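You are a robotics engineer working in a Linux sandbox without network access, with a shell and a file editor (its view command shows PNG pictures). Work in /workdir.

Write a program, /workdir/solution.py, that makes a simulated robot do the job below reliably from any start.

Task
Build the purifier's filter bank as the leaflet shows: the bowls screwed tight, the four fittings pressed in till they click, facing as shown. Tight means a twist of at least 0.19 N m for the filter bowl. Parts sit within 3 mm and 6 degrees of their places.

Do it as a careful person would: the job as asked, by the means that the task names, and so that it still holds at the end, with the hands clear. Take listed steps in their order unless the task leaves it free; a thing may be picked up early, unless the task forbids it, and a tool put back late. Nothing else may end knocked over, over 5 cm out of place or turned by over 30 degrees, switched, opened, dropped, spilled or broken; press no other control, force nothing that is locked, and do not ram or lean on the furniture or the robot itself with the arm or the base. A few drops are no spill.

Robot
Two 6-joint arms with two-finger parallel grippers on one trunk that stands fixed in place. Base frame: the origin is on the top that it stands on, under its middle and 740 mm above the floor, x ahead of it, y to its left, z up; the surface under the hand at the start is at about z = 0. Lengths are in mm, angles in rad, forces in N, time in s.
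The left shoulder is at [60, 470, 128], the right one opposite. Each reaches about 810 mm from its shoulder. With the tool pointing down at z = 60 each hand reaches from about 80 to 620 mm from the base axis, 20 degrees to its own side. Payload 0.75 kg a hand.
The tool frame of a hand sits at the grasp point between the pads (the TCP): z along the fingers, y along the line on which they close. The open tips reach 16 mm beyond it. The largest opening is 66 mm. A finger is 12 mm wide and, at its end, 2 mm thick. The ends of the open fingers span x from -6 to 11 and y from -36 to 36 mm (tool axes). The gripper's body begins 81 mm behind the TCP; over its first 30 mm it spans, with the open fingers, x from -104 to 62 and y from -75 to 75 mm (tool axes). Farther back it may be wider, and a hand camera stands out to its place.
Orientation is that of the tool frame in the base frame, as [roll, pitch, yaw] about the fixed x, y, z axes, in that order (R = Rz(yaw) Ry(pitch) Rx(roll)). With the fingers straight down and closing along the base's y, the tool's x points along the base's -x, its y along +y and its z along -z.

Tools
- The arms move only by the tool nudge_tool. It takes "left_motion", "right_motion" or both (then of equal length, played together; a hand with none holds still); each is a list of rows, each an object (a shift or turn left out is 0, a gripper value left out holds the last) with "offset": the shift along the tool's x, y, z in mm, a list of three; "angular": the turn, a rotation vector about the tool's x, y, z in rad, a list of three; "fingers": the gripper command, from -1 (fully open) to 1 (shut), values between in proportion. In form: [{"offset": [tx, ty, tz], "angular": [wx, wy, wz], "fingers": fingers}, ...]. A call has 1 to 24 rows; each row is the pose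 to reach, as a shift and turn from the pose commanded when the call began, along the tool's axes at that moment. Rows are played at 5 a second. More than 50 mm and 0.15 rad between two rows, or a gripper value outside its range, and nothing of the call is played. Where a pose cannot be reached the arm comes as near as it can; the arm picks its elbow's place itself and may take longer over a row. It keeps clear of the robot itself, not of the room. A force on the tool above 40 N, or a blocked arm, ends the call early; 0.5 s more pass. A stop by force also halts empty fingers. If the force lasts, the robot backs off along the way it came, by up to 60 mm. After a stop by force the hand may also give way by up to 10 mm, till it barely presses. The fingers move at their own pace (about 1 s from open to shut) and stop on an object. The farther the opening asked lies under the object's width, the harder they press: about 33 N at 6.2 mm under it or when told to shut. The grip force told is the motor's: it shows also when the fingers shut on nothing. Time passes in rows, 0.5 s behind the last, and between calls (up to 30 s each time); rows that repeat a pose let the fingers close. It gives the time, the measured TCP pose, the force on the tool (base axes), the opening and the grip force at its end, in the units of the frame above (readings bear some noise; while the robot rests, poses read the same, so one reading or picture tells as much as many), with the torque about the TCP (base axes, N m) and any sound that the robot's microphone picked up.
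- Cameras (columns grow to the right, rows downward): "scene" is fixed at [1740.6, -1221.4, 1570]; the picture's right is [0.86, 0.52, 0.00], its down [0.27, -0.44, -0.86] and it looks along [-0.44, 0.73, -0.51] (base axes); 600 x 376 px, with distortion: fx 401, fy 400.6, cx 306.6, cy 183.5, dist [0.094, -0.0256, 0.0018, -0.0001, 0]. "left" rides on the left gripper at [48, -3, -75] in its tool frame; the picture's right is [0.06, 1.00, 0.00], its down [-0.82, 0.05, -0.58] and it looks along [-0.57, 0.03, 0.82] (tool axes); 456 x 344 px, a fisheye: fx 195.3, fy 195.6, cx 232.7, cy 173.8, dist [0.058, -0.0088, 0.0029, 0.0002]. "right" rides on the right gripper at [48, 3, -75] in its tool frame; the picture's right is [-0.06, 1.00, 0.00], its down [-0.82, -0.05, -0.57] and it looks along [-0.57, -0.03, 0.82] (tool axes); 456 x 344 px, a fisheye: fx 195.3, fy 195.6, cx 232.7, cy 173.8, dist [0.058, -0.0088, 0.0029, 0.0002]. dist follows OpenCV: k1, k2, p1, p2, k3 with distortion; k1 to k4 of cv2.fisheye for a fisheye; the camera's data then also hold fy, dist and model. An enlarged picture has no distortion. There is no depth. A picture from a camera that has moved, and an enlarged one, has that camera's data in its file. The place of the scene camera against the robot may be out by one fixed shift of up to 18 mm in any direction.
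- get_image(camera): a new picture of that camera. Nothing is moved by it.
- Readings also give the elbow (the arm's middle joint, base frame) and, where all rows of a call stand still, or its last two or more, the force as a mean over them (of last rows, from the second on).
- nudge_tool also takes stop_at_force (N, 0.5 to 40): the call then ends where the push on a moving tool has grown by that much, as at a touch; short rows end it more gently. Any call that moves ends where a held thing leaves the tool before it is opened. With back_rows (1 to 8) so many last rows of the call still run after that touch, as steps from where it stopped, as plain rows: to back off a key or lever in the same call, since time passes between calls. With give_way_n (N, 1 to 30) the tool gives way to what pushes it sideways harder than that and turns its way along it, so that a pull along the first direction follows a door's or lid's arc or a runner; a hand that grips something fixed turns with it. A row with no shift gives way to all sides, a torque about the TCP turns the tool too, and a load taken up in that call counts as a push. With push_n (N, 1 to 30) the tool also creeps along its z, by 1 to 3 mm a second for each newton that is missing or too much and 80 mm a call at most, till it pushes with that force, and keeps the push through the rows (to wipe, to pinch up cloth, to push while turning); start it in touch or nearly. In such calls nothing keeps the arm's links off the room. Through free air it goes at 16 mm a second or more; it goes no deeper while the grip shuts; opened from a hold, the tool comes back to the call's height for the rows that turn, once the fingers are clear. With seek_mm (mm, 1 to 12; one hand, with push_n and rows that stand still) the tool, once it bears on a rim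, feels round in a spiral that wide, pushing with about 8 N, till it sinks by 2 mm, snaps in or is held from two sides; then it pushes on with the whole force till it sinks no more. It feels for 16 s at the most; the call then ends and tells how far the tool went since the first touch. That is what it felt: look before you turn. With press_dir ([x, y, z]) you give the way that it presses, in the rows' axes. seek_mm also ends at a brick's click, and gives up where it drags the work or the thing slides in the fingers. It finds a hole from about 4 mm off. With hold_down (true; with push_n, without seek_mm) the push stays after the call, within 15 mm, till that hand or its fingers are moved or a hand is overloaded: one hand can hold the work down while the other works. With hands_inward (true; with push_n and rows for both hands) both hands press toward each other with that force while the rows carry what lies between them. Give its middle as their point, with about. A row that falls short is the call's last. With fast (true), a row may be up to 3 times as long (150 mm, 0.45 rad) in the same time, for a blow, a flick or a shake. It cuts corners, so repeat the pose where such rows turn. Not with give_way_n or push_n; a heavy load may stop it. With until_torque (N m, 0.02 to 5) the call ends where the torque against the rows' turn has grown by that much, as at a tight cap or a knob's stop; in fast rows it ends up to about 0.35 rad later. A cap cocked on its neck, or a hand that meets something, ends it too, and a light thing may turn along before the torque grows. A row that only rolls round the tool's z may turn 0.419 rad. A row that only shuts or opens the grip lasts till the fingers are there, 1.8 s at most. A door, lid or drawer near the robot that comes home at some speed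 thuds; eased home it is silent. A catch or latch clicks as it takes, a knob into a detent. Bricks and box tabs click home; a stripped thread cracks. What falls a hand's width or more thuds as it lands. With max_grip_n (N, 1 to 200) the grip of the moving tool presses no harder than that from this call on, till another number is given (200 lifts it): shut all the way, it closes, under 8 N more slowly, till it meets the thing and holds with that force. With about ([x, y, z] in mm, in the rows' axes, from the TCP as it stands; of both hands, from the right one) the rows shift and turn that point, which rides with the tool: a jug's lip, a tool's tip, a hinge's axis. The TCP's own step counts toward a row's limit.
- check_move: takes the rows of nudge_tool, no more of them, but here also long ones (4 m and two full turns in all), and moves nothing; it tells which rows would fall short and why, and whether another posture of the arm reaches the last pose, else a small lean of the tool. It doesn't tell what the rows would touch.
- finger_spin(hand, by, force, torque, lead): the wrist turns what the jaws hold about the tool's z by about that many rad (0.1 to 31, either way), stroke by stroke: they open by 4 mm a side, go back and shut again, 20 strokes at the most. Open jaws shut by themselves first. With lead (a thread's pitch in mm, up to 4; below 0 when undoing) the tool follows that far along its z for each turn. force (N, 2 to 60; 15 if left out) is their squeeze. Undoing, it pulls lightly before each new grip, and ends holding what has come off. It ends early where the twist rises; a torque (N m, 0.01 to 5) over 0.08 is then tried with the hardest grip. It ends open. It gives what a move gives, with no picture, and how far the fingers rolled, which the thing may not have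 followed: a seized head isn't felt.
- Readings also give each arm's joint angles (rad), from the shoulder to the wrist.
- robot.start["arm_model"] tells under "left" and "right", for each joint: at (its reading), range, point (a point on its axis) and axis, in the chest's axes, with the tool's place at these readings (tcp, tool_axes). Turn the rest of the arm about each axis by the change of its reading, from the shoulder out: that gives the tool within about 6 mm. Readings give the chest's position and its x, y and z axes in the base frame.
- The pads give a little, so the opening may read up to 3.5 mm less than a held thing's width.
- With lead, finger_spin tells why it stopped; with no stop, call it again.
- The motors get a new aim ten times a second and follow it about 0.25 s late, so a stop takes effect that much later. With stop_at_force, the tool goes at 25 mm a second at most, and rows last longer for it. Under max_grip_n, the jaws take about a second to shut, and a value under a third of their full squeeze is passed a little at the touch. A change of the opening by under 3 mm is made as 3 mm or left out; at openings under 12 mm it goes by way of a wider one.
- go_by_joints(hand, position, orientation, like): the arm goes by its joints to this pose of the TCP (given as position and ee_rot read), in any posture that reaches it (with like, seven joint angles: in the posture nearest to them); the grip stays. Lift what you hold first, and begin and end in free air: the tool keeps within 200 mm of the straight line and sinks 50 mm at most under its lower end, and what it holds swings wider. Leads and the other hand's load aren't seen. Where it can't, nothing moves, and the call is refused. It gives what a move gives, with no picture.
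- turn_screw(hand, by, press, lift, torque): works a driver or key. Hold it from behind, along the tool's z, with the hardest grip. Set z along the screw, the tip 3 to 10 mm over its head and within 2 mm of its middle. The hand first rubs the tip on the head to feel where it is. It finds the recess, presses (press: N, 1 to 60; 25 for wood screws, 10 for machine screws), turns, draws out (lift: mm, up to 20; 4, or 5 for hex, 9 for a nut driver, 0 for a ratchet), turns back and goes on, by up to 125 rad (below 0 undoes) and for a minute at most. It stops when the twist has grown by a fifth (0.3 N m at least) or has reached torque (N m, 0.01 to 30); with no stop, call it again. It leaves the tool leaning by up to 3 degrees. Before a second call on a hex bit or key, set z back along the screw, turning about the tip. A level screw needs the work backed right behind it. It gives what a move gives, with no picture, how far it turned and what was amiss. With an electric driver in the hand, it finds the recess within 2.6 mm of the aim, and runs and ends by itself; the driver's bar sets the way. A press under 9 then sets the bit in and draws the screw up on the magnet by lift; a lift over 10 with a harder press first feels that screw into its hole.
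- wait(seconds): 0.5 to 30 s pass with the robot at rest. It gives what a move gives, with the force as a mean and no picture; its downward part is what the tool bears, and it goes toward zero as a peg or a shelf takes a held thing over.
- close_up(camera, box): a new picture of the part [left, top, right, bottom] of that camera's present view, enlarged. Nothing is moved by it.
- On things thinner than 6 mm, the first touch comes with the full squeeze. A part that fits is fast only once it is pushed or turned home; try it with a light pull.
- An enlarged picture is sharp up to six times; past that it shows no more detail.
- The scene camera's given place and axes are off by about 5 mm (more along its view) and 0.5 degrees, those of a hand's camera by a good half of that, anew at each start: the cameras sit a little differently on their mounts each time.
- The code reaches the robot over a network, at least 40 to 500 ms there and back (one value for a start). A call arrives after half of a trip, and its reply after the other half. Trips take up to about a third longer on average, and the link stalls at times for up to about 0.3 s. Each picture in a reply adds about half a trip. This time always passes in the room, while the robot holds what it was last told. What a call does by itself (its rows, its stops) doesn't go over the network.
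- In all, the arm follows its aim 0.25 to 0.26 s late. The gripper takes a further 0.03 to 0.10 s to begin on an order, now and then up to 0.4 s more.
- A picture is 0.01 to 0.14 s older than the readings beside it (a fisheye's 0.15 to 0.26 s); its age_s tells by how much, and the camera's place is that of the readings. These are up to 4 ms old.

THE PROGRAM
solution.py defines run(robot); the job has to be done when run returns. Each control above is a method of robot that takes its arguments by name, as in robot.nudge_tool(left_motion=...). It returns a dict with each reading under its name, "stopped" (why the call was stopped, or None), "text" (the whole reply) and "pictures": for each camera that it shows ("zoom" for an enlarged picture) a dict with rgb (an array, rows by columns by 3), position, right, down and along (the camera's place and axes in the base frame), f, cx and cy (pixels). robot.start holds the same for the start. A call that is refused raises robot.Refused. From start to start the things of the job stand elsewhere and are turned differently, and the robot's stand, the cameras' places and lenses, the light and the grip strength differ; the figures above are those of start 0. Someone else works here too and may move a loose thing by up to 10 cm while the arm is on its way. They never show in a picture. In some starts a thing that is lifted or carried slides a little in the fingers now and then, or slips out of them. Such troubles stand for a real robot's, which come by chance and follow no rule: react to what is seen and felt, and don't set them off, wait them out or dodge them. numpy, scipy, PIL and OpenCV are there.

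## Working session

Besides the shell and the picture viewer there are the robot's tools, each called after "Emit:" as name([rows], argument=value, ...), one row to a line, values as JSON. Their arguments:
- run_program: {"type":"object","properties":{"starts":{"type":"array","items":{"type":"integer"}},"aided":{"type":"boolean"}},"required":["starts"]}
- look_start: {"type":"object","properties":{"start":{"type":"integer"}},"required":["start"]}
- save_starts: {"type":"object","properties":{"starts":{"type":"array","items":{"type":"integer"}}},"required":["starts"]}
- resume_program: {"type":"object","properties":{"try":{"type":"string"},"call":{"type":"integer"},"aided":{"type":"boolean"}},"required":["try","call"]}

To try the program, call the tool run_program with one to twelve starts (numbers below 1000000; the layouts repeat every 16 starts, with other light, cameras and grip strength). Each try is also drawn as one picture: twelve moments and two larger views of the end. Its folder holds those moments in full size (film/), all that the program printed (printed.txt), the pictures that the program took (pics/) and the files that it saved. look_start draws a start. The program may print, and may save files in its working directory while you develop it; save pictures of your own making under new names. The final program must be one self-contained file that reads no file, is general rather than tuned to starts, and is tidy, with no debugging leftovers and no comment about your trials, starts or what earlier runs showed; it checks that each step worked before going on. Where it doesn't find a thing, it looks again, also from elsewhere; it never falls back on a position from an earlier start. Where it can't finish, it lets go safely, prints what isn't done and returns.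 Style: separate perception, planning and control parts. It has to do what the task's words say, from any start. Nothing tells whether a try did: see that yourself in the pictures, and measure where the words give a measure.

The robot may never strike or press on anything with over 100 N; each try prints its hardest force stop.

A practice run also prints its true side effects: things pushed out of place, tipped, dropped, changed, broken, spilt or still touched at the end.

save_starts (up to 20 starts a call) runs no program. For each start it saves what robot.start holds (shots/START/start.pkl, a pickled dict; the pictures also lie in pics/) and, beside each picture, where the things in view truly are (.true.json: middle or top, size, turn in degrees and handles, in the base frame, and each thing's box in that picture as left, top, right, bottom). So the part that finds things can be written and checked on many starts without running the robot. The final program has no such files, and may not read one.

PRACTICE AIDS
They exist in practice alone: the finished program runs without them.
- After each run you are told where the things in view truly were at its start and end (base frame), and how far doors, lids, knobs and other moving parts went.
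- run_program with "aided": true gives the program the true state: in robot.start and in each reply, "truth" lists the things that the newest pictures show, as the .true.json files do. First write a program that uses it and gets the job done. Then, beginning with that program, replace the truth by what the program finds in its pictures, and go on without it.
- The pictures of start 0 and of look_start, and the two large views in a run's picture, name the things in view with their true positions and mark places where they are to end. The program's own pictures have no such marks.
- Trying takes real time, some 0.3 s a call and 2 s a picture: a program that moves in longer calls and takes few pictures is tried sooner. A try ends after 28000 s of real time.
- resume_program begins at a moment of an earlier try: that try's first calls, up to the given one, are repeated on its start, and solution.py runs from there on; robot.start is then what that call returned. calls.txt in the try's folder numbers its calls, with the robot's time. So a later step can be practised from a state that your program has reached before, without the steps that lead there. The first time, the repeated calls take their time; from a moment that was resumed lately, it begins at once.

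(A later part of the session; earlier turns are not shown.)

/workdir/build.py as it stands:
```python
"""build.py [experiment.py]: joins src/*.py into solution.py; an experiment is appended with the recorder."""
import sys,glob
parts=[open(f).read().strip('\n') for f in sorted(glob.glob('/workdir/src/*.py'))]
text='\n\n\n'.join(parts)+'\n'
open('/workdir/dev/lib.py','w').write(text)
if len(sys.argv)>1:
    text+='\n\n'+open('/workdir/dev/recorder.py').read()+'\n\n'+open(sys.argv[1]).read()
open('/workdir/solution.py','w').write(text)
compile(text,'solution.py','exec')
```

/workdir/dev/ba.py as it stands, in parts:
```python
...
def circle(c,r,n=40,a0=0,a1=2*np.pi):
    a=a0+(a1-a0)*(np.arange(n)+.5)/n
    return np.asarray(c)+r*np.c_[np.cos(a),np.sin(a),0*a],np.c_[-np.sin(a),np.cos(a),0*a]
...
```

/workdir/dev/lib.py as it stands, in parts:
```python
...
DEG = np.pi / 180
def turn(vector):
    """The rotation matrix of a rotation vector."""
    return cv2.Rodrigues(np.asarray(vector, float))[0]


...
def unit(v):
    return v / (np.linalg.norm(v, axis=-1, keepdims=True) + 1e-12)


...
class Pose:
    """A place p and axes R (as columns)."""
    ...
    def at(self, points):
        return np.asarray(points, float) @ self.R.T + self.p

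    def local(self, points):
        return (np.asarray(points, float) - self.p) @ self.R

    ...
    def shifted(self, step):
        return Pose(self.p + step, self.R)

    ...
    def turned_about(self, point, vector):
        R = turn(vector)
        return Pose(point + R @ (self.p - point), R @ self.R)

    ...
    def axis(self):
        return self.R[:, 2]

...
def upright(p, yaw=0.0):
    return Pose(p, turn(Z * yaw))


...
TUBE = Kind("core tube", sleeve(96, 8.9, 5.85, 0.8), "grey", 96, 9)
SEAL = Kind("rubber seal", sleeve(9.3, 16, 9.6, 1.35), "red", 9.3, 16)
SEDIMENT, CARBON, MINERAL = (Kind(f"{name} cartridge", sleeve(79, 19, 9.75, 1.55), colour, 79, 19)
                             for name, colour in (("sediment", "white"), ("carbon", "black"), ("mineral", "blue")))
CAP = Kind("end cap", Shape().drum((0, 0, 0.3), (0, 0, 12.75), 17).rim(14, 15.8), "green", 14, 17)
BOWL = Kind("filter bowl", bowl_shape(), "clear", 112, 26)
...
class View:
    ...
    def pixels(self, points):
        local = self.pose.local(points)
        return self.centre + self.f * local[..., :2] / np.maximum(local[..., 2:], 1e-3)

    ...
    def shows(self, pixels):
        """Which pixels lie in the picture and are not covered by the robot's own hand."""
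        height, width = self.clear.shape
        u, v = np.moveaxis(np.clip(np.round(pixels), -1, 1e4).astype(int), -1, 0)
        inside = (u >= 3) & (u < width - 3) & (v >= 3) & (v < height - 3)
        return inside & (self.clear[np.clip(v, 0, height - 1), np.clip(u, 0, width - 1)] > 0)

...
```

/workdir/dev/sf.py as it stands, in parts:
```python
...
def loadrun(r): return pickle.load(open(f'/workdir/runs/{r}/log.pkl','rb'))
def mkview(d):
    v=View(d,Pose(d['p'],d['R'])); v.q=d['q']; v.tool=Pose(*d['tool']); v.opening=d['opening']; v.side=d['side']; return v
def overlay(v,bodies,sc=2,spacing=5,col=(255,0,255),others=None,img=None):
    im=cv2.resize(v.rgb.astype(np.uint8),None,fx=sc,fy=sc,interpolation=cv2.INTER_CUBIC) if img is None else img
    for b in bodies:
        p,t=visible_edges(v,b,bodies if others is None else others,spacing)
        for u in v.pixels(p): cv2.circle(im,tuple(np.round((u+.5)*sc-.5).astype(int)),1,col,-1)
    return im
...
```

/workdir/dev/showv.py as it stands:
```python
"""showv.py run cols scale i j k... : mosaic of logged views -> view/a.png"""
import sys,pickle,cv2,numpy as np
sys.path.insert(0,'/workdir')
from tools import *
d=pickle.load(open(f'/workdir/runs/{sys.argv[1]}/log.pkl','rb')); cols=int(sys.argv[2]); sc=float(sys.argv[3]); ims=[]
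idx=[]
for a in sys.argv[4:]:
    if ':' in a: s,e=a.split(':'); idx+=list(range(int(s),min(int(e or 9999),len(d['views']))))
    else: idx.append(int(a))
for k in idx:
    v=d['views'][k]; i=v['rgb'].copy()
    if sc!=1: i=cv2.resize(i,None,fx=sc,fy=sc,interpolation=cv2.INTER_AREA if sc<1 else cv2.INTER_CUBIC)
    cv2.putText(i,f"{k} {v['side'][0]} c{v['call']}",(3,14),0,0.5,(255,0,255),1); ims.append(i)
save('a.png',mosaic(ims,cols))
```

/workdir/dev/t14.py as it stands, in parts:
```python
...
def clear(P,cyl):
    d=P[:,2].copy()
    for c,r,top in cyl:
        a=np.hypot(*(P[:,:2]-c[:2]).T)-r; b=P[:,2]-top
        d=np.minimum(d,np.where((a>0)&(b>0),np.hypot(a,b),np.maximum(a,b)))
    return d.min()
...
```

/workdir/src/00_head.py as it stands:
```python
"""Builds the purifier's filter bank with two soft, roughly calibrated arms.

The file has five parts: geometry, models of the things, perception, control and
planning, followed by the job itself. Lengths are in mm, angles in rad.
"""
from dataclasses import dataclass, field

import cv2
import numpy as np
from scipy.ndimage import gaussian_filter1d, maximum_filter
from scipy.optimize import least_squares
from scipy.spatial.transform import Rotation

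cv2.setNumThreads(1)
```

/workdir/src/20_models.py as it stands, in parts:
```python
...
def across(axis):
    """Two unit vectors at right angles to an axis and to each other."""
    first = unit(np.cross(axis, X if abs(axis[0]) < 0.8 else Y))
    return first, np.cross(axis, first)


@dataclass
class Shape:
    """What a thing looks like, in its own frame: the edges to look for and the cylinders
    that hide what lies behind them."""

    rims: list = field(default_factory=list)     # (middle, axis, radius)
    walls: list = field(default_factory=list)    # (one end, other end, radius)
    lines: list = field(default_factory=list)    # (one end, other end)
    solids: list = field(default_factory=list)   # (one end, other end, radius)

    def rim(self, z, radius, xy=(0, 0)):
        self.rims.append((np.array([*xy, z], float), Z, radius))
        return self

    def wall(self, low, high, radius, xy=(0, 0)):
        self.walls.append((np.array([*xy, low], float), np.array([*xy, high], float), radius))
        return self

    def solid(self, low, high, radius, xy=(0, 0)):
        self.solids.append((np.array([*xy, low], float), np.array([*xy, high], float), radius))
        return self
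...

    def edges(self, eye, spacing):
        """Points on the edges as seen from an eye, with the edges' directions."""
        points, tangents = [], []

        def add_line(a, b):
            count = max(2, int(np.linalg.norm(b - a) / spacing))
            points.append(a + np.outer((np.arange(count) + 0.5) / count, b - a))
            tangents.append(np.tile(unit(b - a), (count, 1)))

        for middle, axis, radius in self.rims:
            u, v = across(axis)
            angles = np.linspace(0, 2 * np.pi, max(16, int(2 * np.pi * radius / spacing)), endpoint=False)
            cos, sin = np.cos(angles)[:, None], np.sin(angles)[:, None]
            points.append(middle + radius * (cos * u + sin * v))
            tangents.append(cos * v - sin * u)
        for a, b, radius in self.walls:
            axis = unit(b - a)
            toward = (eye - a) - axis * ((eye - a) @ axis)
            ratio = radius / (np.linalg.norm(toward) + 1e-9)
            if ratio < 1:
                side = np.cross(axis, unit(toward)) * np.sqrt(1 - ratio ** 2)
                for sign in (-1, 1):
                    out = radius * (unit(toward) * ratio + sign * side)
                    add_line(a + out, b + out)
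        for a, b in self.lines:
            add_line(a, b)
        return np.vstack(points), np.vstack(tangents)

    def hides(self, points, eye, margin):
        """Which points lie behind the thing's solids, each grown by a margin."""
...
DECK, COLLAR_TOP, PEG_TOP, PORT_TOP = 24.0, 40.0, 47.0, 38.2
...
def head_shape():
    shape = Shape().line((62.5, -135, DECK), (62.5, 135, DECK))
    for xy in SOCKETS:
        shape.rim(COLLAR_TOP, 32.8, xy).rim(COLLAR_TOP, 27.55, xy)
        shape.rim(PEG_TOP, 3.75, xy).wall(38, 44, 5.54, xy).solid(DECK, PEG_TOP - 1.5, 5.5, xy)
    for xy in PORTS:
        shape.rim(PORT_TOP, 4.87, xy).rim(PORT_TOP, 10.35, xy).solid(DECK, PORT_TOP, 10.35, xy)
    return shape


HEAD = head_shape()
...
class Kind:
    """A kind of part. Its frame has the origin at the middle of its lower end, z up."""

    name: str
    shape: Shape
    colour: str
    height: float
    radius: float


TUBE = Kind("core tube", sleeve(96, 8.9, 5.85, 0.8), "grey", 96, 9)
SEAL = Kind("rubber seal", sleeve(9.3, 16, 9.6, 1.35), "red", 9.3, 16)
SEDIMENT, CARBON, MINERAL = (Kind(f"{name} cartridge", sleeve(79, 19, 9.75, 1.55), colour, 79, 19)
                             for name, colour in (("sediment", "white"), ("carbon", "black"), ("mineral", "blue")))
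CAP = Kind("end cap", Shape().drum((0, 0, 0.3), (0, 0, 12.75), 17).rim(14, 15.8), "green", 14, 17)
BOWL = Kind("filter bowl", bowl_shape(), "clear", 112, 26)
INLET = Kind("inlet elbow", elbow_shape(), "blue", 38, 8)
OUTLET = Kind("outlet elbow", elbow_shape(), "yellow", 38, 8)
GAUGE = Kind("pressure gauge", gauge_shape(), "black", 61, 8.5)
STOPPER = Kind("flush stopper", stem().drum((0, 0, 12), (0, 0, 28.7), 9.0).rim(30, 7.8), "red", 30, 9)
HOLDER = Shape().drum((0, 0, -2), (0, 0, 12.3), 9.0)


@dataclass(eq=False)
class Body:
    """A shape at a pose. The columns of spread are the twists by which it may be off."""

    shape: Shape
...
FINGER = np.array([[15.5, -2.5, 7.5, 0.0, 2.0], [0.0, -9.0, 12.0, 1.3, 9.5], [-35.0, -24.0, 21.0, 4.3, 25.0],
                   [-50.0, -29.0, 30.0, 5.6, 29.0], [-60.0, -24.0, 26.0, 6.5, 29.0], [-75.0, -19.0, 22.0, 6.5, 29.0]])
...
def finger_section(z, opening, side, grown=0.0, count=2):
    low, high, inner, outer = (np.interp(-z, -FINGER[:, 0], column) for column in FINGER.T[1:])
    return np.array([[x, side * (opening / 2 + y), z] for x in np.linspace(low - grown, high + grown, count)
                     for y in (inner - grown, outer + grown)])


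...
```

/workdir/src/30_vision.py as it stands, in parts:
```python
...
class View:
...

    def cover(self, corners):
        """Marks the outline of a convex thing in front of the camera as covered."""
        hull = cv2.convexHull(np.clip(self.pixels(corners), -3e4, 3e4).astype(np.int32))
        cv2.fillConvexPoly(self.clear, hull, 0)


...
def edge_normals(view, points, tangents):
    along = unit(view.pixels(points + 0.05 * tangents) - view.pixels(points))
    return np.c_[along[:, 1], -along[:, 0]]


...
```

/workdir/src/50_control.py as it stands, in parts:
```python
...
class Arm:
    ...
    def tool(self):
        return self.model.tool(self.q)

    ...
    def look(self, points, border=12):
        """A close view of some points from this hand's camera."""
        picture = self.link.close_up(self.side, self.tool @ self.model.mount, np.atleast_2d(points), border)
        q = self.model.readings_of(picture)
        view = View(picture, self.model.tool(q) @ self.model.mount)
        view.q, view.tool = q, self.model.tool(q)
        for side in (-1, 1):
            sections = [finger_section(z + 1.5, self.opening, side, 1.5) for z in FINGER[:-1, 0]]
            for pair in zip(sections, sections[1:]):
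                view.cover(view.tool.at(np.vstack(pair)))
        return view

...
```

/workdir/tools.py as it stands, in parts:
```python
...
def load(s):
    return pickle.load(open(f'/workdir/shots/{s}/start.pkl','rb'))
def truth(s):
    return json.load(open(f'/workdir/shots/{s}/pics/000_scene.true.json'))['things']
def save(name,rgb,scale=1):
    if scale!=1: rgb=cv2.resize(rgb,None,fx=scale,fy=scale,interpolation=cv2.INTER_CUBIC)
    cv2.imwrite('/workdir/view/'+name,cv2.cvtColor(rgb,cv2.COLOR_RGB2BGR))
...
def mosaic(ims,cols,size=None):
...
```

View /workdir/view/a.png

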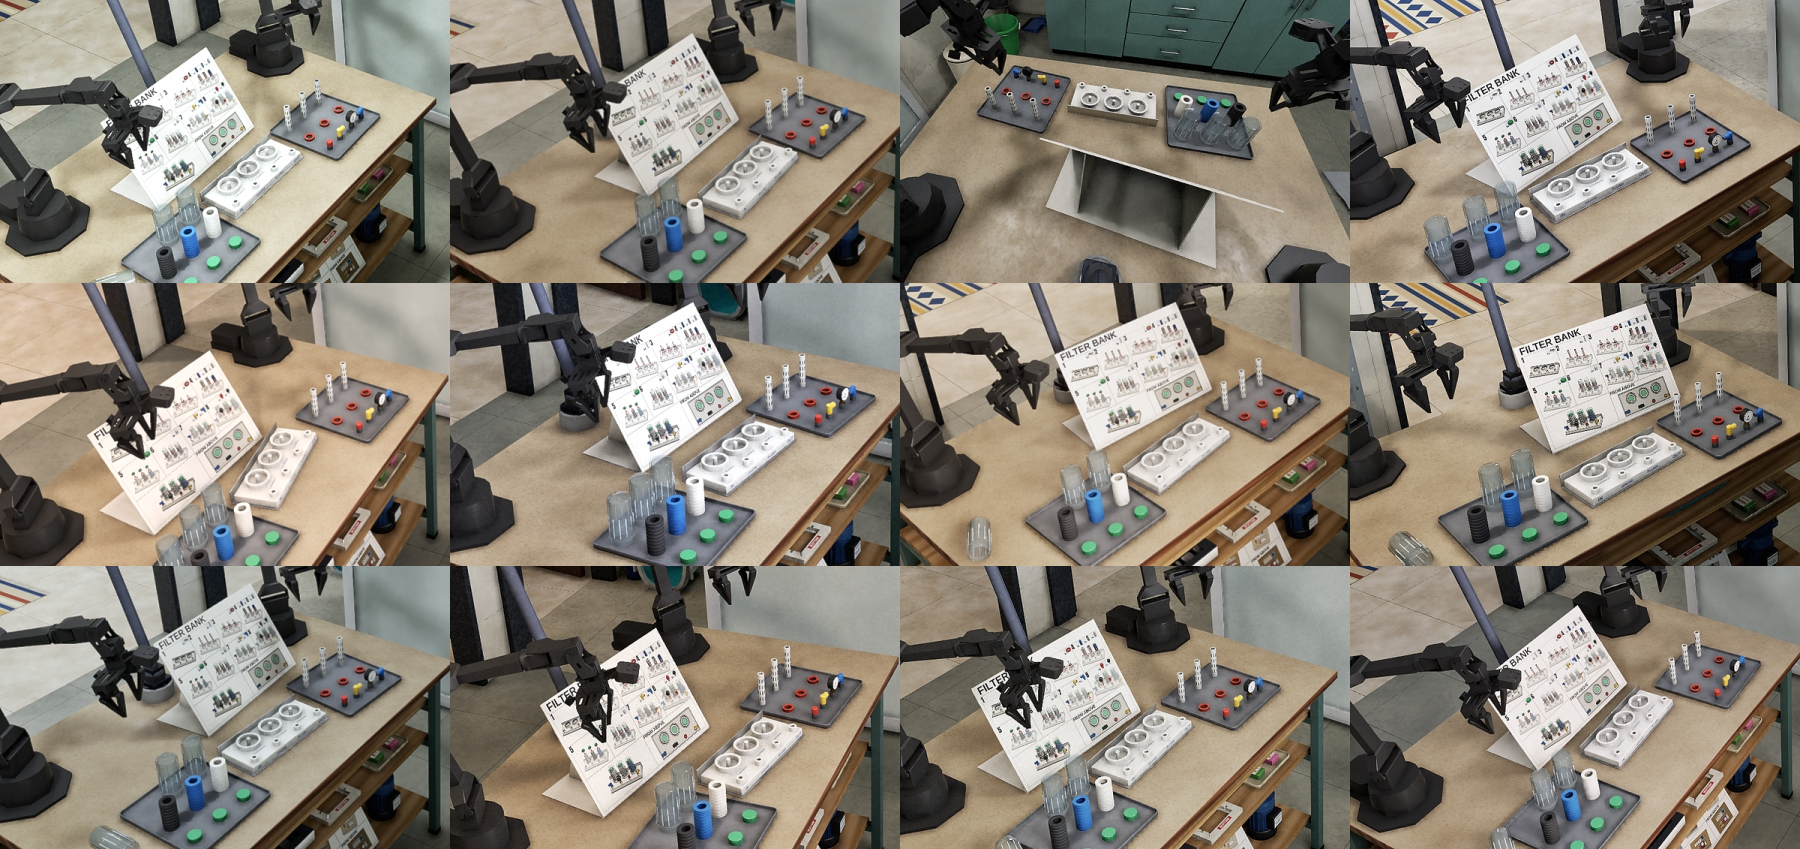

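```bash
cd /workdir && cat > dev/t20.py <<'EOF'
from sf import *
K={'core tube':TUBE,'rubber seal':SEAL,'sediment cartridge':SEDIMENT,'carbon cartridge':CARBON,'mineral cartridge':MINERAL,'end cap':CAP,'filter bowl':BOWL}
names=set()
for s in (0,1,2,3,5,6,7,9,11,13,14,15):
    for side in ('left','right'):
        for t in pickle.load(open(f'/workdir/runs/012_start{s}/truth_{side}.pkl','rb')): names.add(t['name'])
print(names)
rows={}
for s in (0,1,2,3,5,6,7,9,11,13,14,15):
    d=loadrun(f'012_start{s}'); T,hp,hR=pickle.load(open(f'/workdir/runs/012_start{s}/truth.pkl','rb'))
    for k in (15,21):
        v=mkview(d['views'][k]); rgb=cv2.GaussianBlur(v.rgb,(0,0),1)
        hsv=cv2.cvtColor(rgb.astype(np.uint8),cv2.COLOR_RGB2HSV)
        px=v.pixels(np.array([[x,y,0] for x in np.arange(330,640,4.) for y in np.arange(180,500,4.)*(1 if k==15 else -1)]))
        px=px[v.shows(px)].astype(int); c=rgb[px[:,1],px[:,0]]; L=np.log(c+10); u,w=L[:,0]-L[:,1],L[:,2]-L[:,1]
        def m(sel): return f"({np.median(u[sel]):.2f},{np.median(w[sel]):.2f},{np.median(c[sel].max(1)):.0f})" if sel.sum()>3 else '-'
        print(s,k,'red',m(u>.5),'green',m((u<-.2)&(w<0)),'blue',m((u<-.2)&(w>.15)),'yel',m((w<-.55)&(u<.35)),'tray',m((abs(u)<.15)&(w>-.08)&(w<.2)&(c.max(1)>80)&(c.max(1)<200)),'table',m((u>0.03)&(u<.35)&(w<-.1)&(w>-.45)),'dark',np.percentile(c.max(1),1).round(), 'bright',np.percentile(c.min(1),99.5).round())
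EOF
cd dev && python3 t20.py
```

```text
{'core tube', 'end cap', 'filter bowl', 'rubber seal', 'carbon cartridge', 'sediment cartridge', 'mineral cartridge', 'filter head'}
0 15 red (0.66,-0.17,173) green - blue (-0.39,0.29,194) yel (0.10,-0.70,200) tray (-0.03,0.02,134) table (0.05,-0.13,186) dark 42.0 bright 166.0
0 21 red - green (-0.44,-0.22,224) blue (-0.38,0.20,225) yel - tray (-0.02,0.00,163) table (0.05,-0.12,218) dark 24.0 bright 254.0
1 15 red (0.76,-0.15,158) green - blue (-0.48,0.35,161) yel (0.13,-0.65,196) tray (0.01,0.02,114) table (0.11,-0.17,151) dark 19.0 bright 173.0
1 21 red - green (-0.52,-0.27,219) blue (-0.45,0.34,215) yel - tray (0.01,0.02,148) table (0.09,-0.14,213) dark 22.0 bright 253.0
2 15 red (0.73,-0.12,163) green - blue (-0.57,0.44,161) yel (0.08,-0.71,210) tray (-0.07,0.07,129) table (0.05,-0.14,138) dark 24.0 bright 194.0
2 21 red - green (-0.65,-0.29,184) blue (-0.52,0.37,171) yel - tray (-0.06,0.06,128) table (0.05,-0.13,177) dark 19.0 bright 231.0
3 15 red (0.75,-0.15,136) green - blue (-0.44,0.35,171) yel (0.12,-0.69,224) tray (0.01,0.03,113) table (0.11,-0.16,177) dark 28.0 bright 158.0
3 21 red - green (-0.57,-0.28,184) blue (-0.47,0.37,180) yel - tray (-0.00,0.04,124) table (0.09,-0.14,173) dark 13.0 bright 234.0
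5 15 red (0.72,-0.17,184) green - blue (-0.44,0.33,177) yel (0.19,-0.70,198) tray (0.03,0.00,147) table (0.11,-0.18,198) dark 31.0 bright 223.0
5 21 red - green (-0.42,-0.22,220) blue (-0.39,0.27,196) yel - tray (0.02,-0.00,157) table (0.09,-0.15,210) dark 23.0 bright 254.0
6 15 red (0.77,-0.11,156) green - blue (-0.54,0.41,167) yel (0.17,-0.70,169) tray (0.01,0.07,121) table (0.12,-0.14,150) dark 24.0 bright 197.0
6 21 red - green (-0.51,-0.25,181) blue (-0.45,0.32,184) yel - tray (0.03,0.05,121) table (0.11,-0.12,186) dark 14.0 bright 219.0
7 15 red (0.74,-0.21,170) green - blue (-0.47,0.33,175) yel (0.14,-0.70,206) tray (0.03,-0.03,131) table (0.12,-0.23,170) dark 22.0 bright 196.0
7 21 red - green (-0.41,-0.25,192) blue (-0.42,0.26,189) yel - tray (0.05,-0.01,136) table (0.10,-0.14,198) dark 19.0 bright 225.0
9 15 red (0.81,-0.19,165) green - blue (-0.52,0.42,172) yel (0.18,-0.77,188) tray (-0.00,-0.00,120) table (0.12,-0.21,159) dark 21.0 bright 215.0
9 21 red - green (-0.60,-0.35,180) blue (-0.50,0.35,161) yel - tray (-0.00,-0.01,124) table (0.08,-0.19,185) dark 20.0 bright 195.0
11 15 red (0.71,-0.10,172) green - blue (-0.50,0.38,193) yel (0.08,-0.70,210) tray (-0.05,0.07,136) table (0.05,-0.12,171) dark 28.0 bright 157.0
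11 21 red - green (-0.52,-0.25,194) blue (-0.44,0.31,215) yel - tray (-0.01,0.05,139) table (0.08,-0.12,191) dark 11.0 bright 239.0
13 15 red (0.71,-0.16,186) green - blue (-0.52,0.43,125) yel (0.19,-0.75,190) tray (0.02,0.02,140) table (0.11,-0.17,177) dark 30.0 bright 222.0
13 21 red - green (-0.40,-0.18,203) blue (-0.43,0.30,177) yel - tray (-0.00,0.02,151) table (0.09,-0.17,175) dark 25.0 bright 216.0
14 15 red (0.67,-0.16,208) green - blue (-0.41,0.25,217) yel (0.11,-0.65,212) tray (-0.03,0.03,155) table (0.04,-0.12,207) dark 47.0 bright 201.0
14 21 red - green (-0.41,-0.23,202) blue (-0.40,0.22,206) yel - tray (0.03,-0.01,142) table (0.08,-0.13,204) dark 17.0 bright 227.0
15 15 red (0.71,-0.14,170) green - blue (-0.58,0.40,176) yel (0.11,-0.66,187) tray (-0.05,0.05,140) table (0.07,-0.17,156) dark 22.0 bright 215.0
15 21 red - green (-0.48,-0.25,206) blue (-0.47,0.30,202) yel - tray (0.01,0.03,138) table (0.10,-0.14,206) dark 15.0 bright 246.0
```

```bash
cd /workdir && cat > src/35_search.py <<'EOF'
# --------------------------------------------------------------------------------------
# Searching pictures for things that rest on the table or a tray
# --------------------------------------------------------------------------------------


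def ramp(value, low, high):
    return np.clip((value - low) / (high - low), 0, 1)


def colour_map(rgb, colour):
    """How well each pixel fits a colour, from 0 to 1."""
    r, g, b = np.moveaxis(np.log(cv2.GaussianBlur(rgb, (0, 0), 0.8) + 10), -1, 0)
    brightest, darkest = np.maximum(np.maximum(r, g), b), np.minimum(np.minimum(r, g), b)
    if colour == "red":
        return ramp(r - np.maximum(g, b), 0.3, 0.5)
    if colour == "green":
        return ramp(g - np.maximum(r, b), 0.03, 0.12)
    if colour == "blue":
        return ramp(b - r, 0.22, 0.4) * ramp(b - g, 0.0, 0.1)
    if colour == "yellow":
        return ramp(g - b, 0.33, 0.5) * ramp(r - g, 0.45, 0.3)
    plain = ramp(brightest - darkest, 0.4, 0.25)
    level = brightest - np.percentile(brightest, 75)
    if colour == "black":
        return plain * ramp(level, -0.45, -0.8)
    if colour == "white":
        return plain * ramp(darkest - np.percentile(brightest, 75), -0.45, -0.15)
    if colour == "clear":
        return ramp(r - b, 0.22, 0.08) * ramp(b - r, 0.4, 0.25) * ramp(level, -1.1, -0.7)
    return plain * (0.5 + 0.5 * ramp(level, -1.0, -0.5))


class Clues:
    """A view's edges and colours, without what known things account for."""

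    def __init__(self, view, known=()):
        self.view, self.free, self.maps = view, view.clear.copy(), {}
        smooth = cv2.GaussianBlur(view.rgb, (0, 0), 1.0)
        dx, dy = (cv2.Sobel(smooth, cv2.CV_32F, *order) for order in ((1, 0), (0, 1)))
        thin = cv2.Canny(dx.astype(np.int16), dy.astype(np.int16), 14, 26, L2gradient=True) > 0
        doubled = np.dstack([(dx * dx - dy * dy).sum(2), 2 * (dx * dy).sum(2)])
        strength = np.linalg.norm(doubled, axis=2)
        self.edges = (doubled * (thin / (strength + 1500))[..., None]).astype(np.float32)
        for body in known:
            self.explain(body)

    def explain(self, body):
        for corners in body.shape.hulls(1.5):
            self.view.cover(body.pose.at(corners), self.free)
        self.maps = {}

    def map(self, key):
        """A colour's map, or for a number the edges' directions spread by so many pixels. The
        last channel tells where the map counts."""
        if key not in self.maps:
            if isinstance(key, str):
                values = colour_map(self.view.rgb, key)[..., None]
            else:
                values = cv2.GaussianBlur(self.edges, (0, 0), key) * key * 2.5
                values /= np.maximum(np.linalg.norm(values, axis=2, keepdims=True), 1)
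            self.maps[key] = np.dstack([values * self.free[..., None], self.free]).astype(np.float32)
        return self.maps[key]

    def sample(self, key, points):
        grid = np.clip(self.view.pixels(points), -1e4, 1e4).astype(np.float32)
        return cv2.remap(self.map(key), grid, None, cv2.INTER_LINEAR, borderMode=cv2.BORDER_CONSTANT)


def match(clues, kind, pose, shifts, blur):
    """How well a kind of thing, at a pose moved by each of some shifts, fits all views."""
    paint = pose.at(kind.shape.paint) + shifts[:, None]
    samples = [clue.sample(kind.colour, paint).mean(1) for clue in clues]
    coloured, seen = np.sum(samples, axis=0).T
    colour = coloured / (seen + 0.05)
    if colour.max() < 0.3:
        return np.zeros(len(shifts))
    met, seen = 0.0, 0.4
    for clue, sample in zip(clues, samples):
        if sample[:, 1].max() > 0:
            view, eye = clue.view, pose.local(clue.view.pose.p)
            points, tangents = kind.shape.edges(eye, kind.shape.spacing)
            keep = ~kind.shape.hides(points, eye, -0.25)
            points = pose.at(points[keep])
            nx, ny = edge_normals(view, points, tangents[keep] @ pose.R.T).T
            spread = np.clip(np.round(2 * blur * view.f / np.linalg.norm(eye)) / 2, 1.5, 12)
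            found = clue.sample(float(spread), points + shifts[:, None])
            met = met + (found[..., 0] * (nx * nx - ny * ny) + found[..., 1] * 2 * nx * ny).mean(1)
            seen = seen + found[..., 2].mean(1)
    return met / seen * ramp(colour, 0.2, 0.75)


def level_grid(half, step):
    line = np.arange(-half, half + 1e-6, step)
    return np.stack(np.meshgrid(line, line, [0.0]), axis=-1).reshape(-1, 3)


def polish(clues, kind, pose, step, yaw_step):
    """The best match near a pose, and the pose that gives it."""
    for scale in (1.0, 0.4):
        shifts, tried = level_grid(2 * step * scale, step * scale / 2), []
        for yaw in np.array([-0.6, -0.3, 0, 0.3, 0.6]) * yaw_step * scale if yaw_step else [0]:
            turned = pose.turned_about(pose.at(kind.middle), Z * yaw)
            scores = match(clues, kind, turned, shifts, max(1.2, step * scale * 0.6))
            tried.append((scores.max(), turned.shifted(shifts[scores.argmax()])))
        score, pose = max(tried, key=lambda pair: pair[0])
    return score, pose


def search(clues, kind, rests, area, count=1, least=0.2):
    """Up to so many things of a kind, in some rests within an area, as pairs of score and pose."""
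    candidates = []
    for rest in rests:
        half = 7 * rest.step
        shifts = level_grid(half, rest.step)
        xs, ys = (np.arange(low + half, high + half, 2 * half + rest.step) for low, high in np.transpose(area))
        for yaw in rest.yaws:
            for middle in ((x, y, 0) for x in xs for y in ys):
                pose = upright(middle, yaw) @ rest.pose
                scores = match(clues, kind, pose, shifts, 0.6 * rest.step)
                candidates.append((scores.max(), pose.shifted(shifts[scores.argmax()]), rest))
    candidates = sorted((c for c in candidates if c[0] > 0.4 * least), key=lambda c: -c[0])[:8 + 4 * count]
    found = []
    while len(found) < count and candidates:
        polished = [(*polish(clues, kind, pose, rest.step, rest.yaw_step), rest) for _, pose, rest in candidates]
        polished.sort(key=lambda c: -c[0])
        score, pose, _ = polished[0]
        if score < least:
            break
        found.append((score, pose))
        for clue in clues:
            clue.explain(Body(kind.shape, pose))
        candidates = [c for c in polished if c[0] > 0.7 * least
                      and np.linalg.norm(c[1].at(kind.middle) - pose.at(kind.middle)) > 1.8 * kind.radius]
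    return found
EOF
python3 - <<'EOF'
import re
p='/workdir/src/20_models.py'; s=open(p).read()
s=s.replace('''    solids: list = field(default_factory=list)   # (one end, other end, radius)

''','''    solids: list = field(default_factory=list)   # (one end, other end, radius)
    slabs: list = field(default_factory=list)    # the corners of other convex pieces
    spacing: float = 5.0

''')
s=s.replace('''    def edges(self, eye, spacing):''','''    def hulls(self, grown):
        """For each convex piece, points that span it."""
        return [np.vstack([circle(end, unit(b - a), radius + grown, 16) for end in
                           (a - grown * unit(b - a), b + grown * unit(b - a))])
                for a, b, radius in self.solids] + self.slabs

    @cached_property
    def paint(self):
        """Points that show the thing's colour from any side."""
        rings = [circle(a + (b - a) * share, unit(b - a), 0.8 * radius, 6)
                 for a, b, radius in self.solids if radius > 5 for share in (0.3, 0.65, 0.95)]
        return np.vstack(rings or [0.93 * slab + 0.07 * slab.mean(0) for slab in self.slabs])

    def edges(self, eye, spacing):''')
s=s.replace('''@dataclass
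class Shape:''','''def circle(middle, axis, radius, count):
    angles = np.linspace(0, 2 * np.pi, count, endpoint=False)
    return middle + radius * np.c_[np.cos(angles), np.sin(angles)] @ across(axis)


@dataclass
class Shape:''')
s=s.replace('''    height: float
    radius: float

''','''    height: float
    radius: float

    @property
    def middle(self):
        return Z * self.height / 2


@dataclass
class Rest:
    """A way in which a thing rests, with the yaws and the step in mm by which it is searched."""

    pose: Pose
    yaws: np.ndarray = field(default_factory=lambda: np.zeros(1))
    step: float = 3.0

    @property
    def yaw_step(self):
        return np.ptp(self.yaws[:2])

''')
s=s.replace('''HOLDER = ''','''

def leaflet_shape():
    """A board that leans back from its front edge, which is the frame's y axis, over a flat base."""
    board = np.array([[0, -204, 1], [0, 204, 1], [-133, 204, 269], [-133, -204, 269]], float)
    base = np.array([[0, -204, 1], [0, 204, 1], [-193, 204, 1], [-193, -204, 1]], float)
    shape = Shape(slabs=[board, base], spacing=14.0)
    for a, b in zip(board, np.roll(board, 1, axis=0)):
        shape.line(a, b)
    return shape.line(base[0], base[3]).line(base[1], base[2])


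LEAFLET = Kind("leaflet", leaflet_shape(), "white", 0, 200)
HOLDER = ''')
s=s.replace('''    shape = Shape().line((62.5, -135, DECK), (62.5, 135, DECK))
''','''    shape = Shape().line((62.5, -135, DECK), (62.5, 135, DECK))
    shape.slabs.append(np.array([[x, y, z] for x, z in ((-66, 0), (-66, 47), (66, 0), (60, 40)) for y in (-150, 150)]))
''')
open(p,'w').write(s)
p='/workdir/src/00_head.py'; s=open(p).read()
s=s.replace('from dataclasses import dataclass, field\n','from dataclasses import dataclass, field\nfrom functools import cached_property\n'); open(p,'w').write(s)
p='/workdir/src/30_vision.py'; s=open(p).read()
s=s.replace('''    def cover(self, corners):
        """Marks the outline of a convex thing in front of the camera as covered."""
        hull = cv2.convexHull(np.clip(self.pixels(corners), -3e4, 3e4).astype(np.int32))
        cv2.fillConvexPoly(self.clear, hull, 0)
''','''    def cover(self, corners, mask):
        """Clears a mask within the outline of a convex thing."""
        depth = self.pose.local(corners)[:, 2] - 15
        front, back = depth > 0, depth <= 0
        if front.any():
            share = depth[front, None] / (depth[front, None] - depth[back])
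            cuts = corners[front, None] + share[..., None] * (corners[back] - corners[front, None])
            pixels = self.pixels(np.vstack([corners[front], cuts.reshape(-1, 3)]))
            cv2.fillConvexPoly(mask, cv2.convexHull(np.clip(pixels, -3e4, 3e4).astype(np.int32)), 0)
''')
open(p,'w').write(s)
p='/workdir/src/50_control.py'; s=open(p).read()
s=s.replace("view.cover(view.tool.at(np.vstack(pair)))","view.cover(view.tool.at(np.vstack(pair)), view.clear)")
open(p,'w').write(s)
EOF
python3 build.py
cat >> dev/sf.py <<'EOF'
_mk=mkview
def mkview(d):
    v=_mk(d)
    for side in (-1, 1):
        sections = [finger_section(z + 1.5, v.opening, side, 1.5) for z in FINGER[:-1, 0]]
        for pair in zip(sections, sections[1:]): v.cover(v.tool.at(np.vstack(pair)), v.clear)
    return v
EOF
cat > dev/t21.py <<'EOF'
from sf import *
import time
starts=[int(a) for a in sys.argv[1:]] or (0,1,2,3,5,6,7,9,11,13,14,15)
ims=[]
for s in starts:
    t0=time.time()
    d=loadrun(f'012_start{s}'); T,hp,hR=pickle.load(open(f'/workdir/runs/012_start{s}/truth.pkl','rb'))
    head=Body(HEAD,Pose(hp,hR)); V=[mkview(x) for x in d['views']]
    cl=[Clues(V[k],[head]) for k in (12,14,18,20)]
    r=search(cl,LEAFLET,[Rest(Pose(),np.arange(-30,31,4)*DEG,9.)],[[200,-190],[440,190]],least=.05)
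    print(s,'leaflet',[(round(a,2),p.p.round(),round(p.yaw/DEG,1)) for a,p in r],round(time.time()-t0,1))
    b=Body(LEAFLET.shape,r[0][1])
    for k in (12,18): ims.append(overlay(V[k],[b],1,8))
save('a.png',mosaic(ims,6,(300,300)))
EOF
cd dev && python3 t21.py
```

```text
0 leaflet [(np.float64(0.54), array([268., -60.,   0.]), 3.9)] 1.2
1 leaflet [(np.float64(0.51), array([307.,  26.,   0.]), 3.1)] 1.2
2 leaflet [(np.float64(0.57), array([296., -73.,   0.]), -8.1)] 1.1
3 leaflet [(np.float64(0.51), array([292., -12.,   0.]), 13.0)] 1.2
5 leaflet [(np.float64(0.54), array([ 330., -138.,    0.]), -4.4)] 1.1
6 leaflet [(np.float64(0.54), array([314.,  66.,   0.]), -4.8)] 1.1
7 leaflet [(np.float64(0.53), array([307.,  81.,   0.]), -5.3)] 1.1
9 leaflet [(np.float64(0.5), array([337., 138.,   0.]), -0.3)] 1.1
11 leaflet [(np.float64(0.57), array([271., 128.,   0.]), 5.4)] 1.2
13 leaflet [(np.float64(0.55), array([319., -86.,   0.]), -9.4)] 1.1
14 leaflet [(np.float64(0.58), array([ 271., -100.,    0.]), -4.1)] 1.1
15 leaflet [(np.float64(0.54), array([314., -14.,   0.]), 1.4)] 1.1
```

View /workdir/view/a.png

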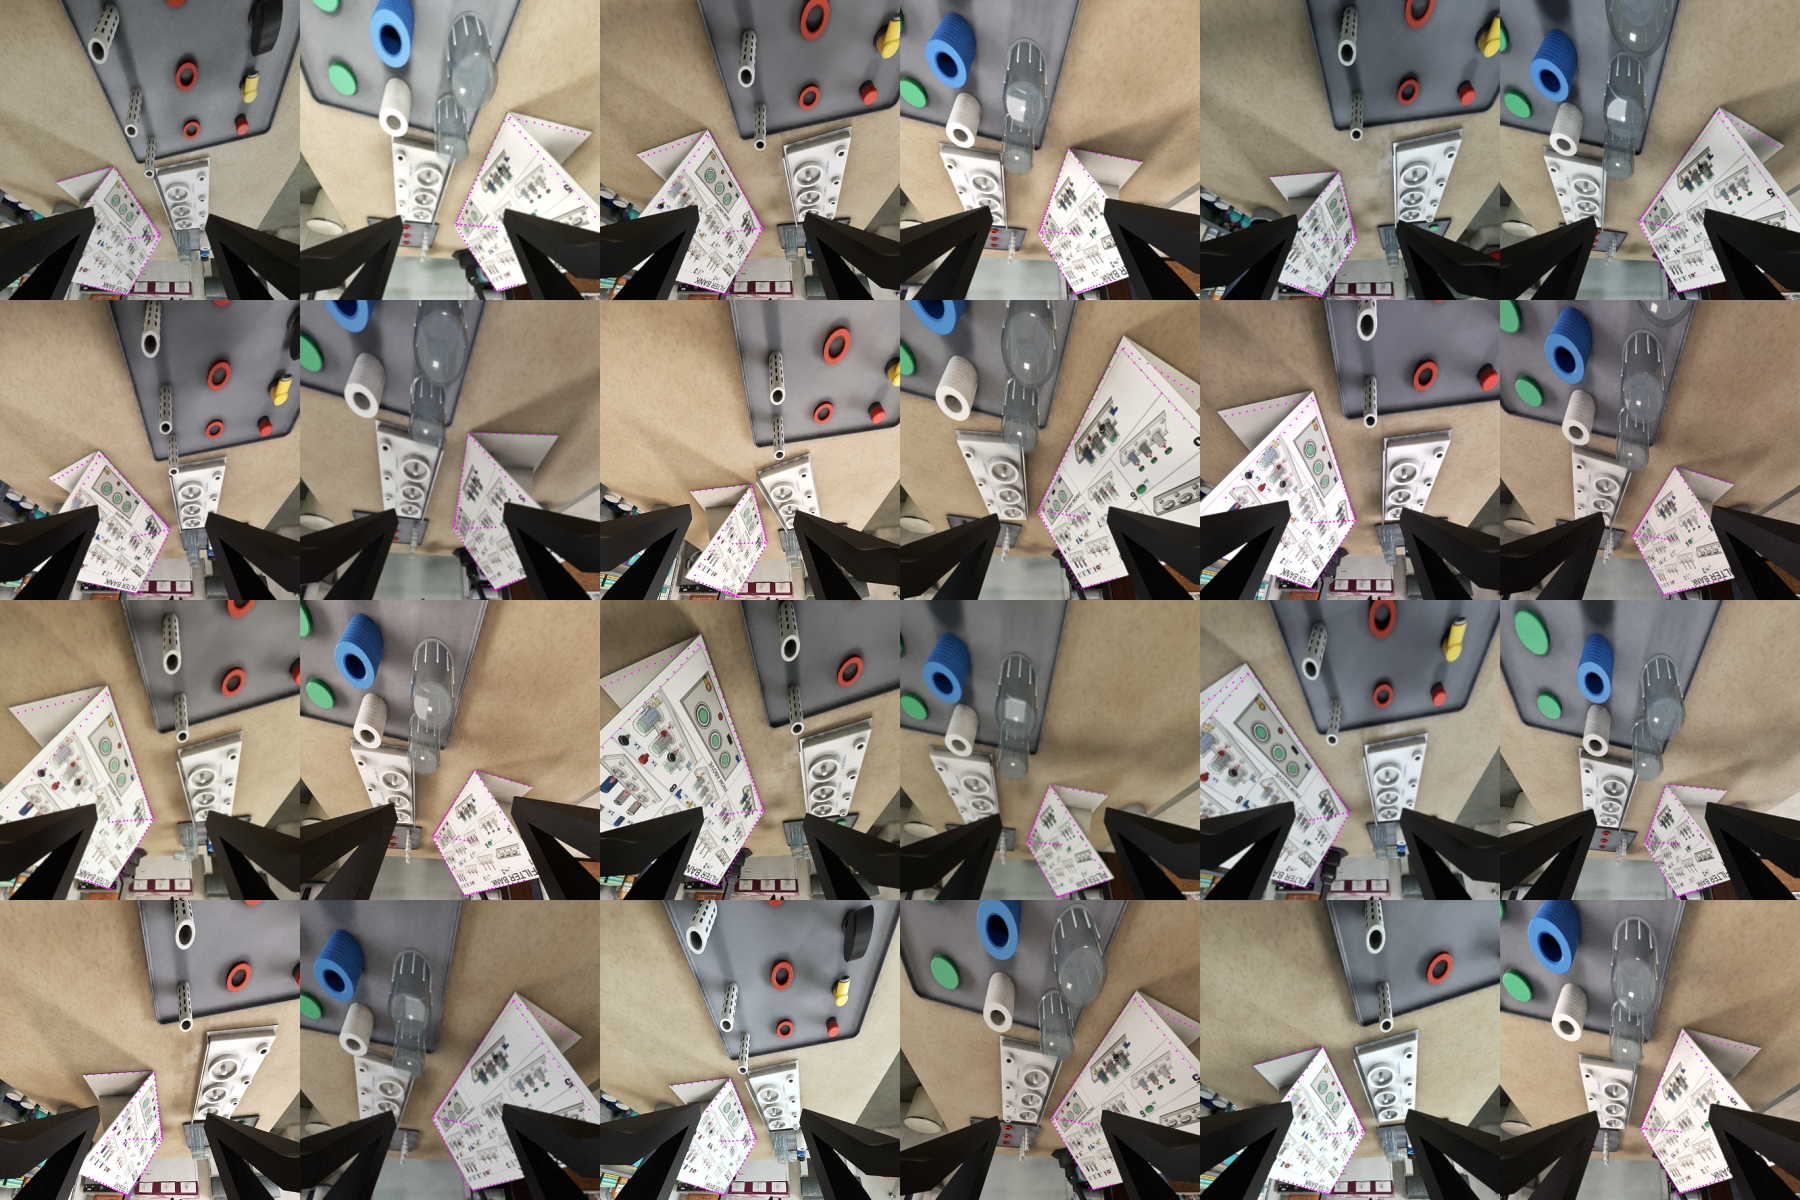

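```bash
cd /workdir && sed -i 's/204/210/g' src/20_models.py && python3 build.py && cat > dev/t22.py <<'EOF'
from sf import *
import time
starts=[int(a) for a in sys.argv[1:]] or (0,1,2,3,5,6,7,9,11,13,14,15)
ims=[]
def lying(k,n,z=2): return Rest(Pose([-k.height/2,0,z+k.radius],turn(Y*np.pi/2)),np.arange(0,n,9)*DEG,5.)
for s in starts:
    t0=time.time()
    d=loadrun(f'012_start{s}'); T,hp,hR=pickle.load(open(f'/workdir/runs/012_start{s}/truth.pkl','rb'))
    head=Body(HEAD,Pose(hp,hR)); V=[mkview(x) for x in d['views']]
    r=search([Clues(V[k],[head]) for k in (12,14,18,20)],LEAFLET,[Rest(Pose(),np.arange(-30,31,4)*DEG,9.)],[[200,-220],[440,220]],least=.05)
    known=[head,Body(LEAFLET.shape,r[0][1])]; out=f'{s} leaf {r[0][0]:.2f}'
    for idx,area,kinds in (((12,14,15,16,17),[[280,100],[700,600]],[(SEAL,3),(OUTLET,1),(INLET,1),(STOPPER,1),(TUBE,3),(GAUGE,1)]),((18,20,21,22,23),[[260,-620],[700,-100]],[(CAP,3),(MINERAL,1),(CARBON,1),(SEDIMENT,1),(BOWL,3)])):
        cl=[Clues(V[k],known) for k in idx]; bodies=[]
        for kind,n in kinds:
            t1=time.time()
            fit=kind in (INLET,OUTLET,GAUGE,STOPPER)
            yaws={INLET:np.arange(-110,-69,20),OUTLET:np.arange(70,111,20),GAUGE:np.arange(-20,21,20)}.get(kind,np.zeros(1))*DEG
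            rests=[Rest(Pose([0,0,6 if fit else 4]),yaws)]
            if kind is BOWL: rests.append(lying(kind,360))
            r=search(cl,kind,rests,area,n+1,least=.1)
            out+=f' |{kind.name[:4]}'
            for i,(sc,p) in enumerate(r):
                c=p.at(kind.middle); e=min([np.linalg.norm(np.array(t['centre'][:2])-c[:2]) for t in T if t['name']==kind.name] or [-1])
                out+=f' {sc:.2f}' + (f'({e:.0f})' if e>=0 and i<n else '' if i<n else '!')+('L' if p.axis[2]<.5 else '')
                if i<n: bodies.append(Body(kind.shape,p))
            if len(r)>n: cl=[Clues(V[k],known+bodies) for k in idx]
        ims.append(overlay(V[idx[1] if idx[0]==12 else 23],bodies,1,5))
    print(out,round(time.time()-t0,1),flush=True)
save('a.png',mosaic(ims,4))
EOF
cd dev && python3 t22.py 0 1 2 3 5 6
```

```text
0 leaf 0.57 |rubb 0.80(5) 0.80(6) 0.74(6) |outl 0.22 0.11! |inle 0.29 |flus 0.48 |core 0.62(6) 0.61(5) 0.59(6) 0.22! |pres 0.43 0.13! |end  0.60(9) 0.59(9) 0.58(9) |mine 0.57(9) |carb 0.64(8) |sedi 0.57(8) 0.17! |filt 0.43(7) 0.41(8) 0.30(11)L 0.26!L 27.3
1 leaf 0.57 |rubb 0.82(158) 0.80(78) 0.79(2) |outl 0.31(11) 0.12! |inle 0.23(5) |flus 0.59 |core 0.67(2) 0.65(2) 0.65(2) 0.32! |pres 0.41 0.14! |end  0.61(3) 0.59(3) 0.56(3) |mine 0.64(3) |carb 0.71(4) 0.14! |sedi 0.67(2) 0.20! |filt 0.52(2) 0.47(2) 0.29(3)L 0.27!L 25.5
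2 leaf 0.61 |rubb 0.80(1) 0.80(2) 0.74(1) |outl 0.29 |inle 0.22 |flus 0.61 |core 0.66(2) 0.59(2) 0.58(1) 0.24! |pres 0.44 0.18! |end  0.62(2) 0.59(3) 0.56(2) |mine 0.67(3) |carb 0.70(3) 0.10! |sedi 0.68(3) 0.10! |filt 0.49(3) 0.49(3) 0.41(5) 0.23!L 26.1
3 leaf 0.57 |rubb 0.74(76) 0.73(6) 0.72(6) |outl 0.22 0.17! |inle 0.33(4) |flus 0.50 |core 0.64(6) 0.58(5) 0.56(6) 0.17! |pres 0.41 |end  0.65(11) 0.61(11) 0.59(12) |mine 0.69(11) |carb 0.69(12) |sedi 0.61(10) 0.16! |filt 0.51(12) 0.47(11) 0.45(9) 0.24!L 23.4
5 leaf 0.54 |rubb 0.79(4) 0.79(3) 0.76(2) |outl 0.19 0.13! |inle 0.22 |flus 0.52 |core 0.69(3) 0.62(4) 0.59(3) 0.18! |pres 0.45 |end  0.72(3) 0.60(3) 0.57(2) |mine 0.71(2) |carb 0.72(1) 0.18! |sedi 0.68(3) 0.28! |filt 0.57(2) 0.53(2) 0.47(3) 0.32!L 23.9
6 leaf 0.59 |rubb 0.79(2) 0.75(1) 0.73(79) |outl 0.22 |inle 0.20 |flus 0.56 |core 0.70(2) 0.65(2) 0.62(1) 0.26! |pres 0.43(1) 0.16! |end  0.63(1) 0.63(2) 0.60(1) |mine 0.73(2) |carb 0.71(2) |sedi 0.70(2) 0.12! |filt 0.50(1) 0.49(1) 0.47(1) 0.25!L 25.0
```

```bash
cd /workdir && grep -n -i "elbow\|stopper\|gauge\|bowl" runs/011_start*/out.txt | cut -c1-170 | grep seen; python3 - <<'EOF'
import pickle
for r in ('011_start0','011_start4','011_start14','010_start0','008_start0','007_start0'):
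    try:
        d=pickle.load(open(f'/workdir/runs/{r}/log.pkl','rb')); print(r,[(i,v['call']) for i,v in enumerate(d['views'])][12:])
    except Exception as e: print(r,e)
EOF
python3 dev/showv.py 011_start4 4 1 12:20
```

```text
runs/011_start0/out.txt:19:[30] outlet elbow seen [529.97 244.41   5.85] 93.4 170 0.28
runs/011_start0/out.txt:31:[49] flush stopper seen [531.23 189.8    4.88] 92.1 121 0.26
runs/011_start14/out.txt:19:[30] outlet elbow seen [524.11 249.37   5.86] 89.7 179 0.13
runs/011_start14/out.txt:31:[49] flush stopper seen [520.96 195.7    6.2 ] 88.6 125 0.23
runs/011_start14/out.txt:88:[148] filter bowl seen [ 384.38 -258.92    4.84] 0.0 196 0.64
runs/011_start4/out.txt:19:[30] outlet elbow seen [528.39 244.75   6.18] 88.6 166 0.25
runs/011_start4/out.txt:31:[50] flush stopper seen [526.85 190.11   4.84] 88.6 118 0.2
runs/011_start4/out.txt:98:[154] filter bowl seen [ 385.48 -256.01    5.06] 0.0 180 0.63
011_start0 [(12, 30), (13, 37), (14, 41), (15, 44), (16, 49), (17, 56), (18, 60), (19, 63), (20, 68), (21, 77), (22, 81), (23, 85), (24, 88)]
011_start4 [(12, 30), (13, 38), (14, 42), (15, 45), (16, 50), (17, 59), (18, 63), (19, 66), (20, 71), (21, 78), (22, 82), (23, 86), (24, 89), (25, 96), (26, 107), (27, 111), (28, 116), (29, 123), (30, 128), (31, 132), (32, 135), (33, 143), (34, 147), (35, 151), (36, 154), (37, 161), (38, 166), (39, 167), (40, 252)]
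011_start14 [(12, 30), (13, 37), (14, 41), (15, 44), (16, 49), (17, 56), (18, 60), (19, 63), (20, 68), (21, 75), (22, 79), (23, 83), (24, 86), (25, 95), (26, 100), (27, 104), (28, 109), (29, 118), (30, 123), (31, 127), (32, 130), (33, 137), (34, 141), (35, 145), (36, 148), (37, 155), (38, 160), (39, 161), (40, 269)]
010_start0 [(12, 30), (13, 38), (14, 51), (15, 54), (16, 64), (17, 88), (18, 92), (19, 102), (20, 118), (21, 121), (22, 131), (23, 148), (24, 151), (25, 160), (26, 169), (27, 249), (28, 253), (29, 261), (30, 288), (31, 291), (32, 299)]
008_start0 [(12, 31), (13, 32), (14, 34), (15, 35), (16, 37), (17, 38), (18, 40), (19, 41), (20, 43), (21, 44), (22, 46), (23, 47), (24, 49), (25, 50), (26, 52), (27, 53), (28, 56), (29, 57), (30, 59), (31, 60), (32, 62), (33, 63), (34, 66), (35, 68), (36, 70), (37, 72), (38, 74), (39, 77)]
007_start0 [(12, 30), (13, 32), (14, 34), (15, 36), (16, 38), (17, 40), (18, 42), (19, 44), (20, 46), (21, 48), (22, 50), (23, 52), (24, 54), (25, 56), (26, 58), (27, 60), (28, 63), (29, 65), (30, 67), (31, 69), (32, 71), (33, 73), (34, 75), (35, 77), (36, 79), (37, 81), (38, 83), (39, 85)]
```

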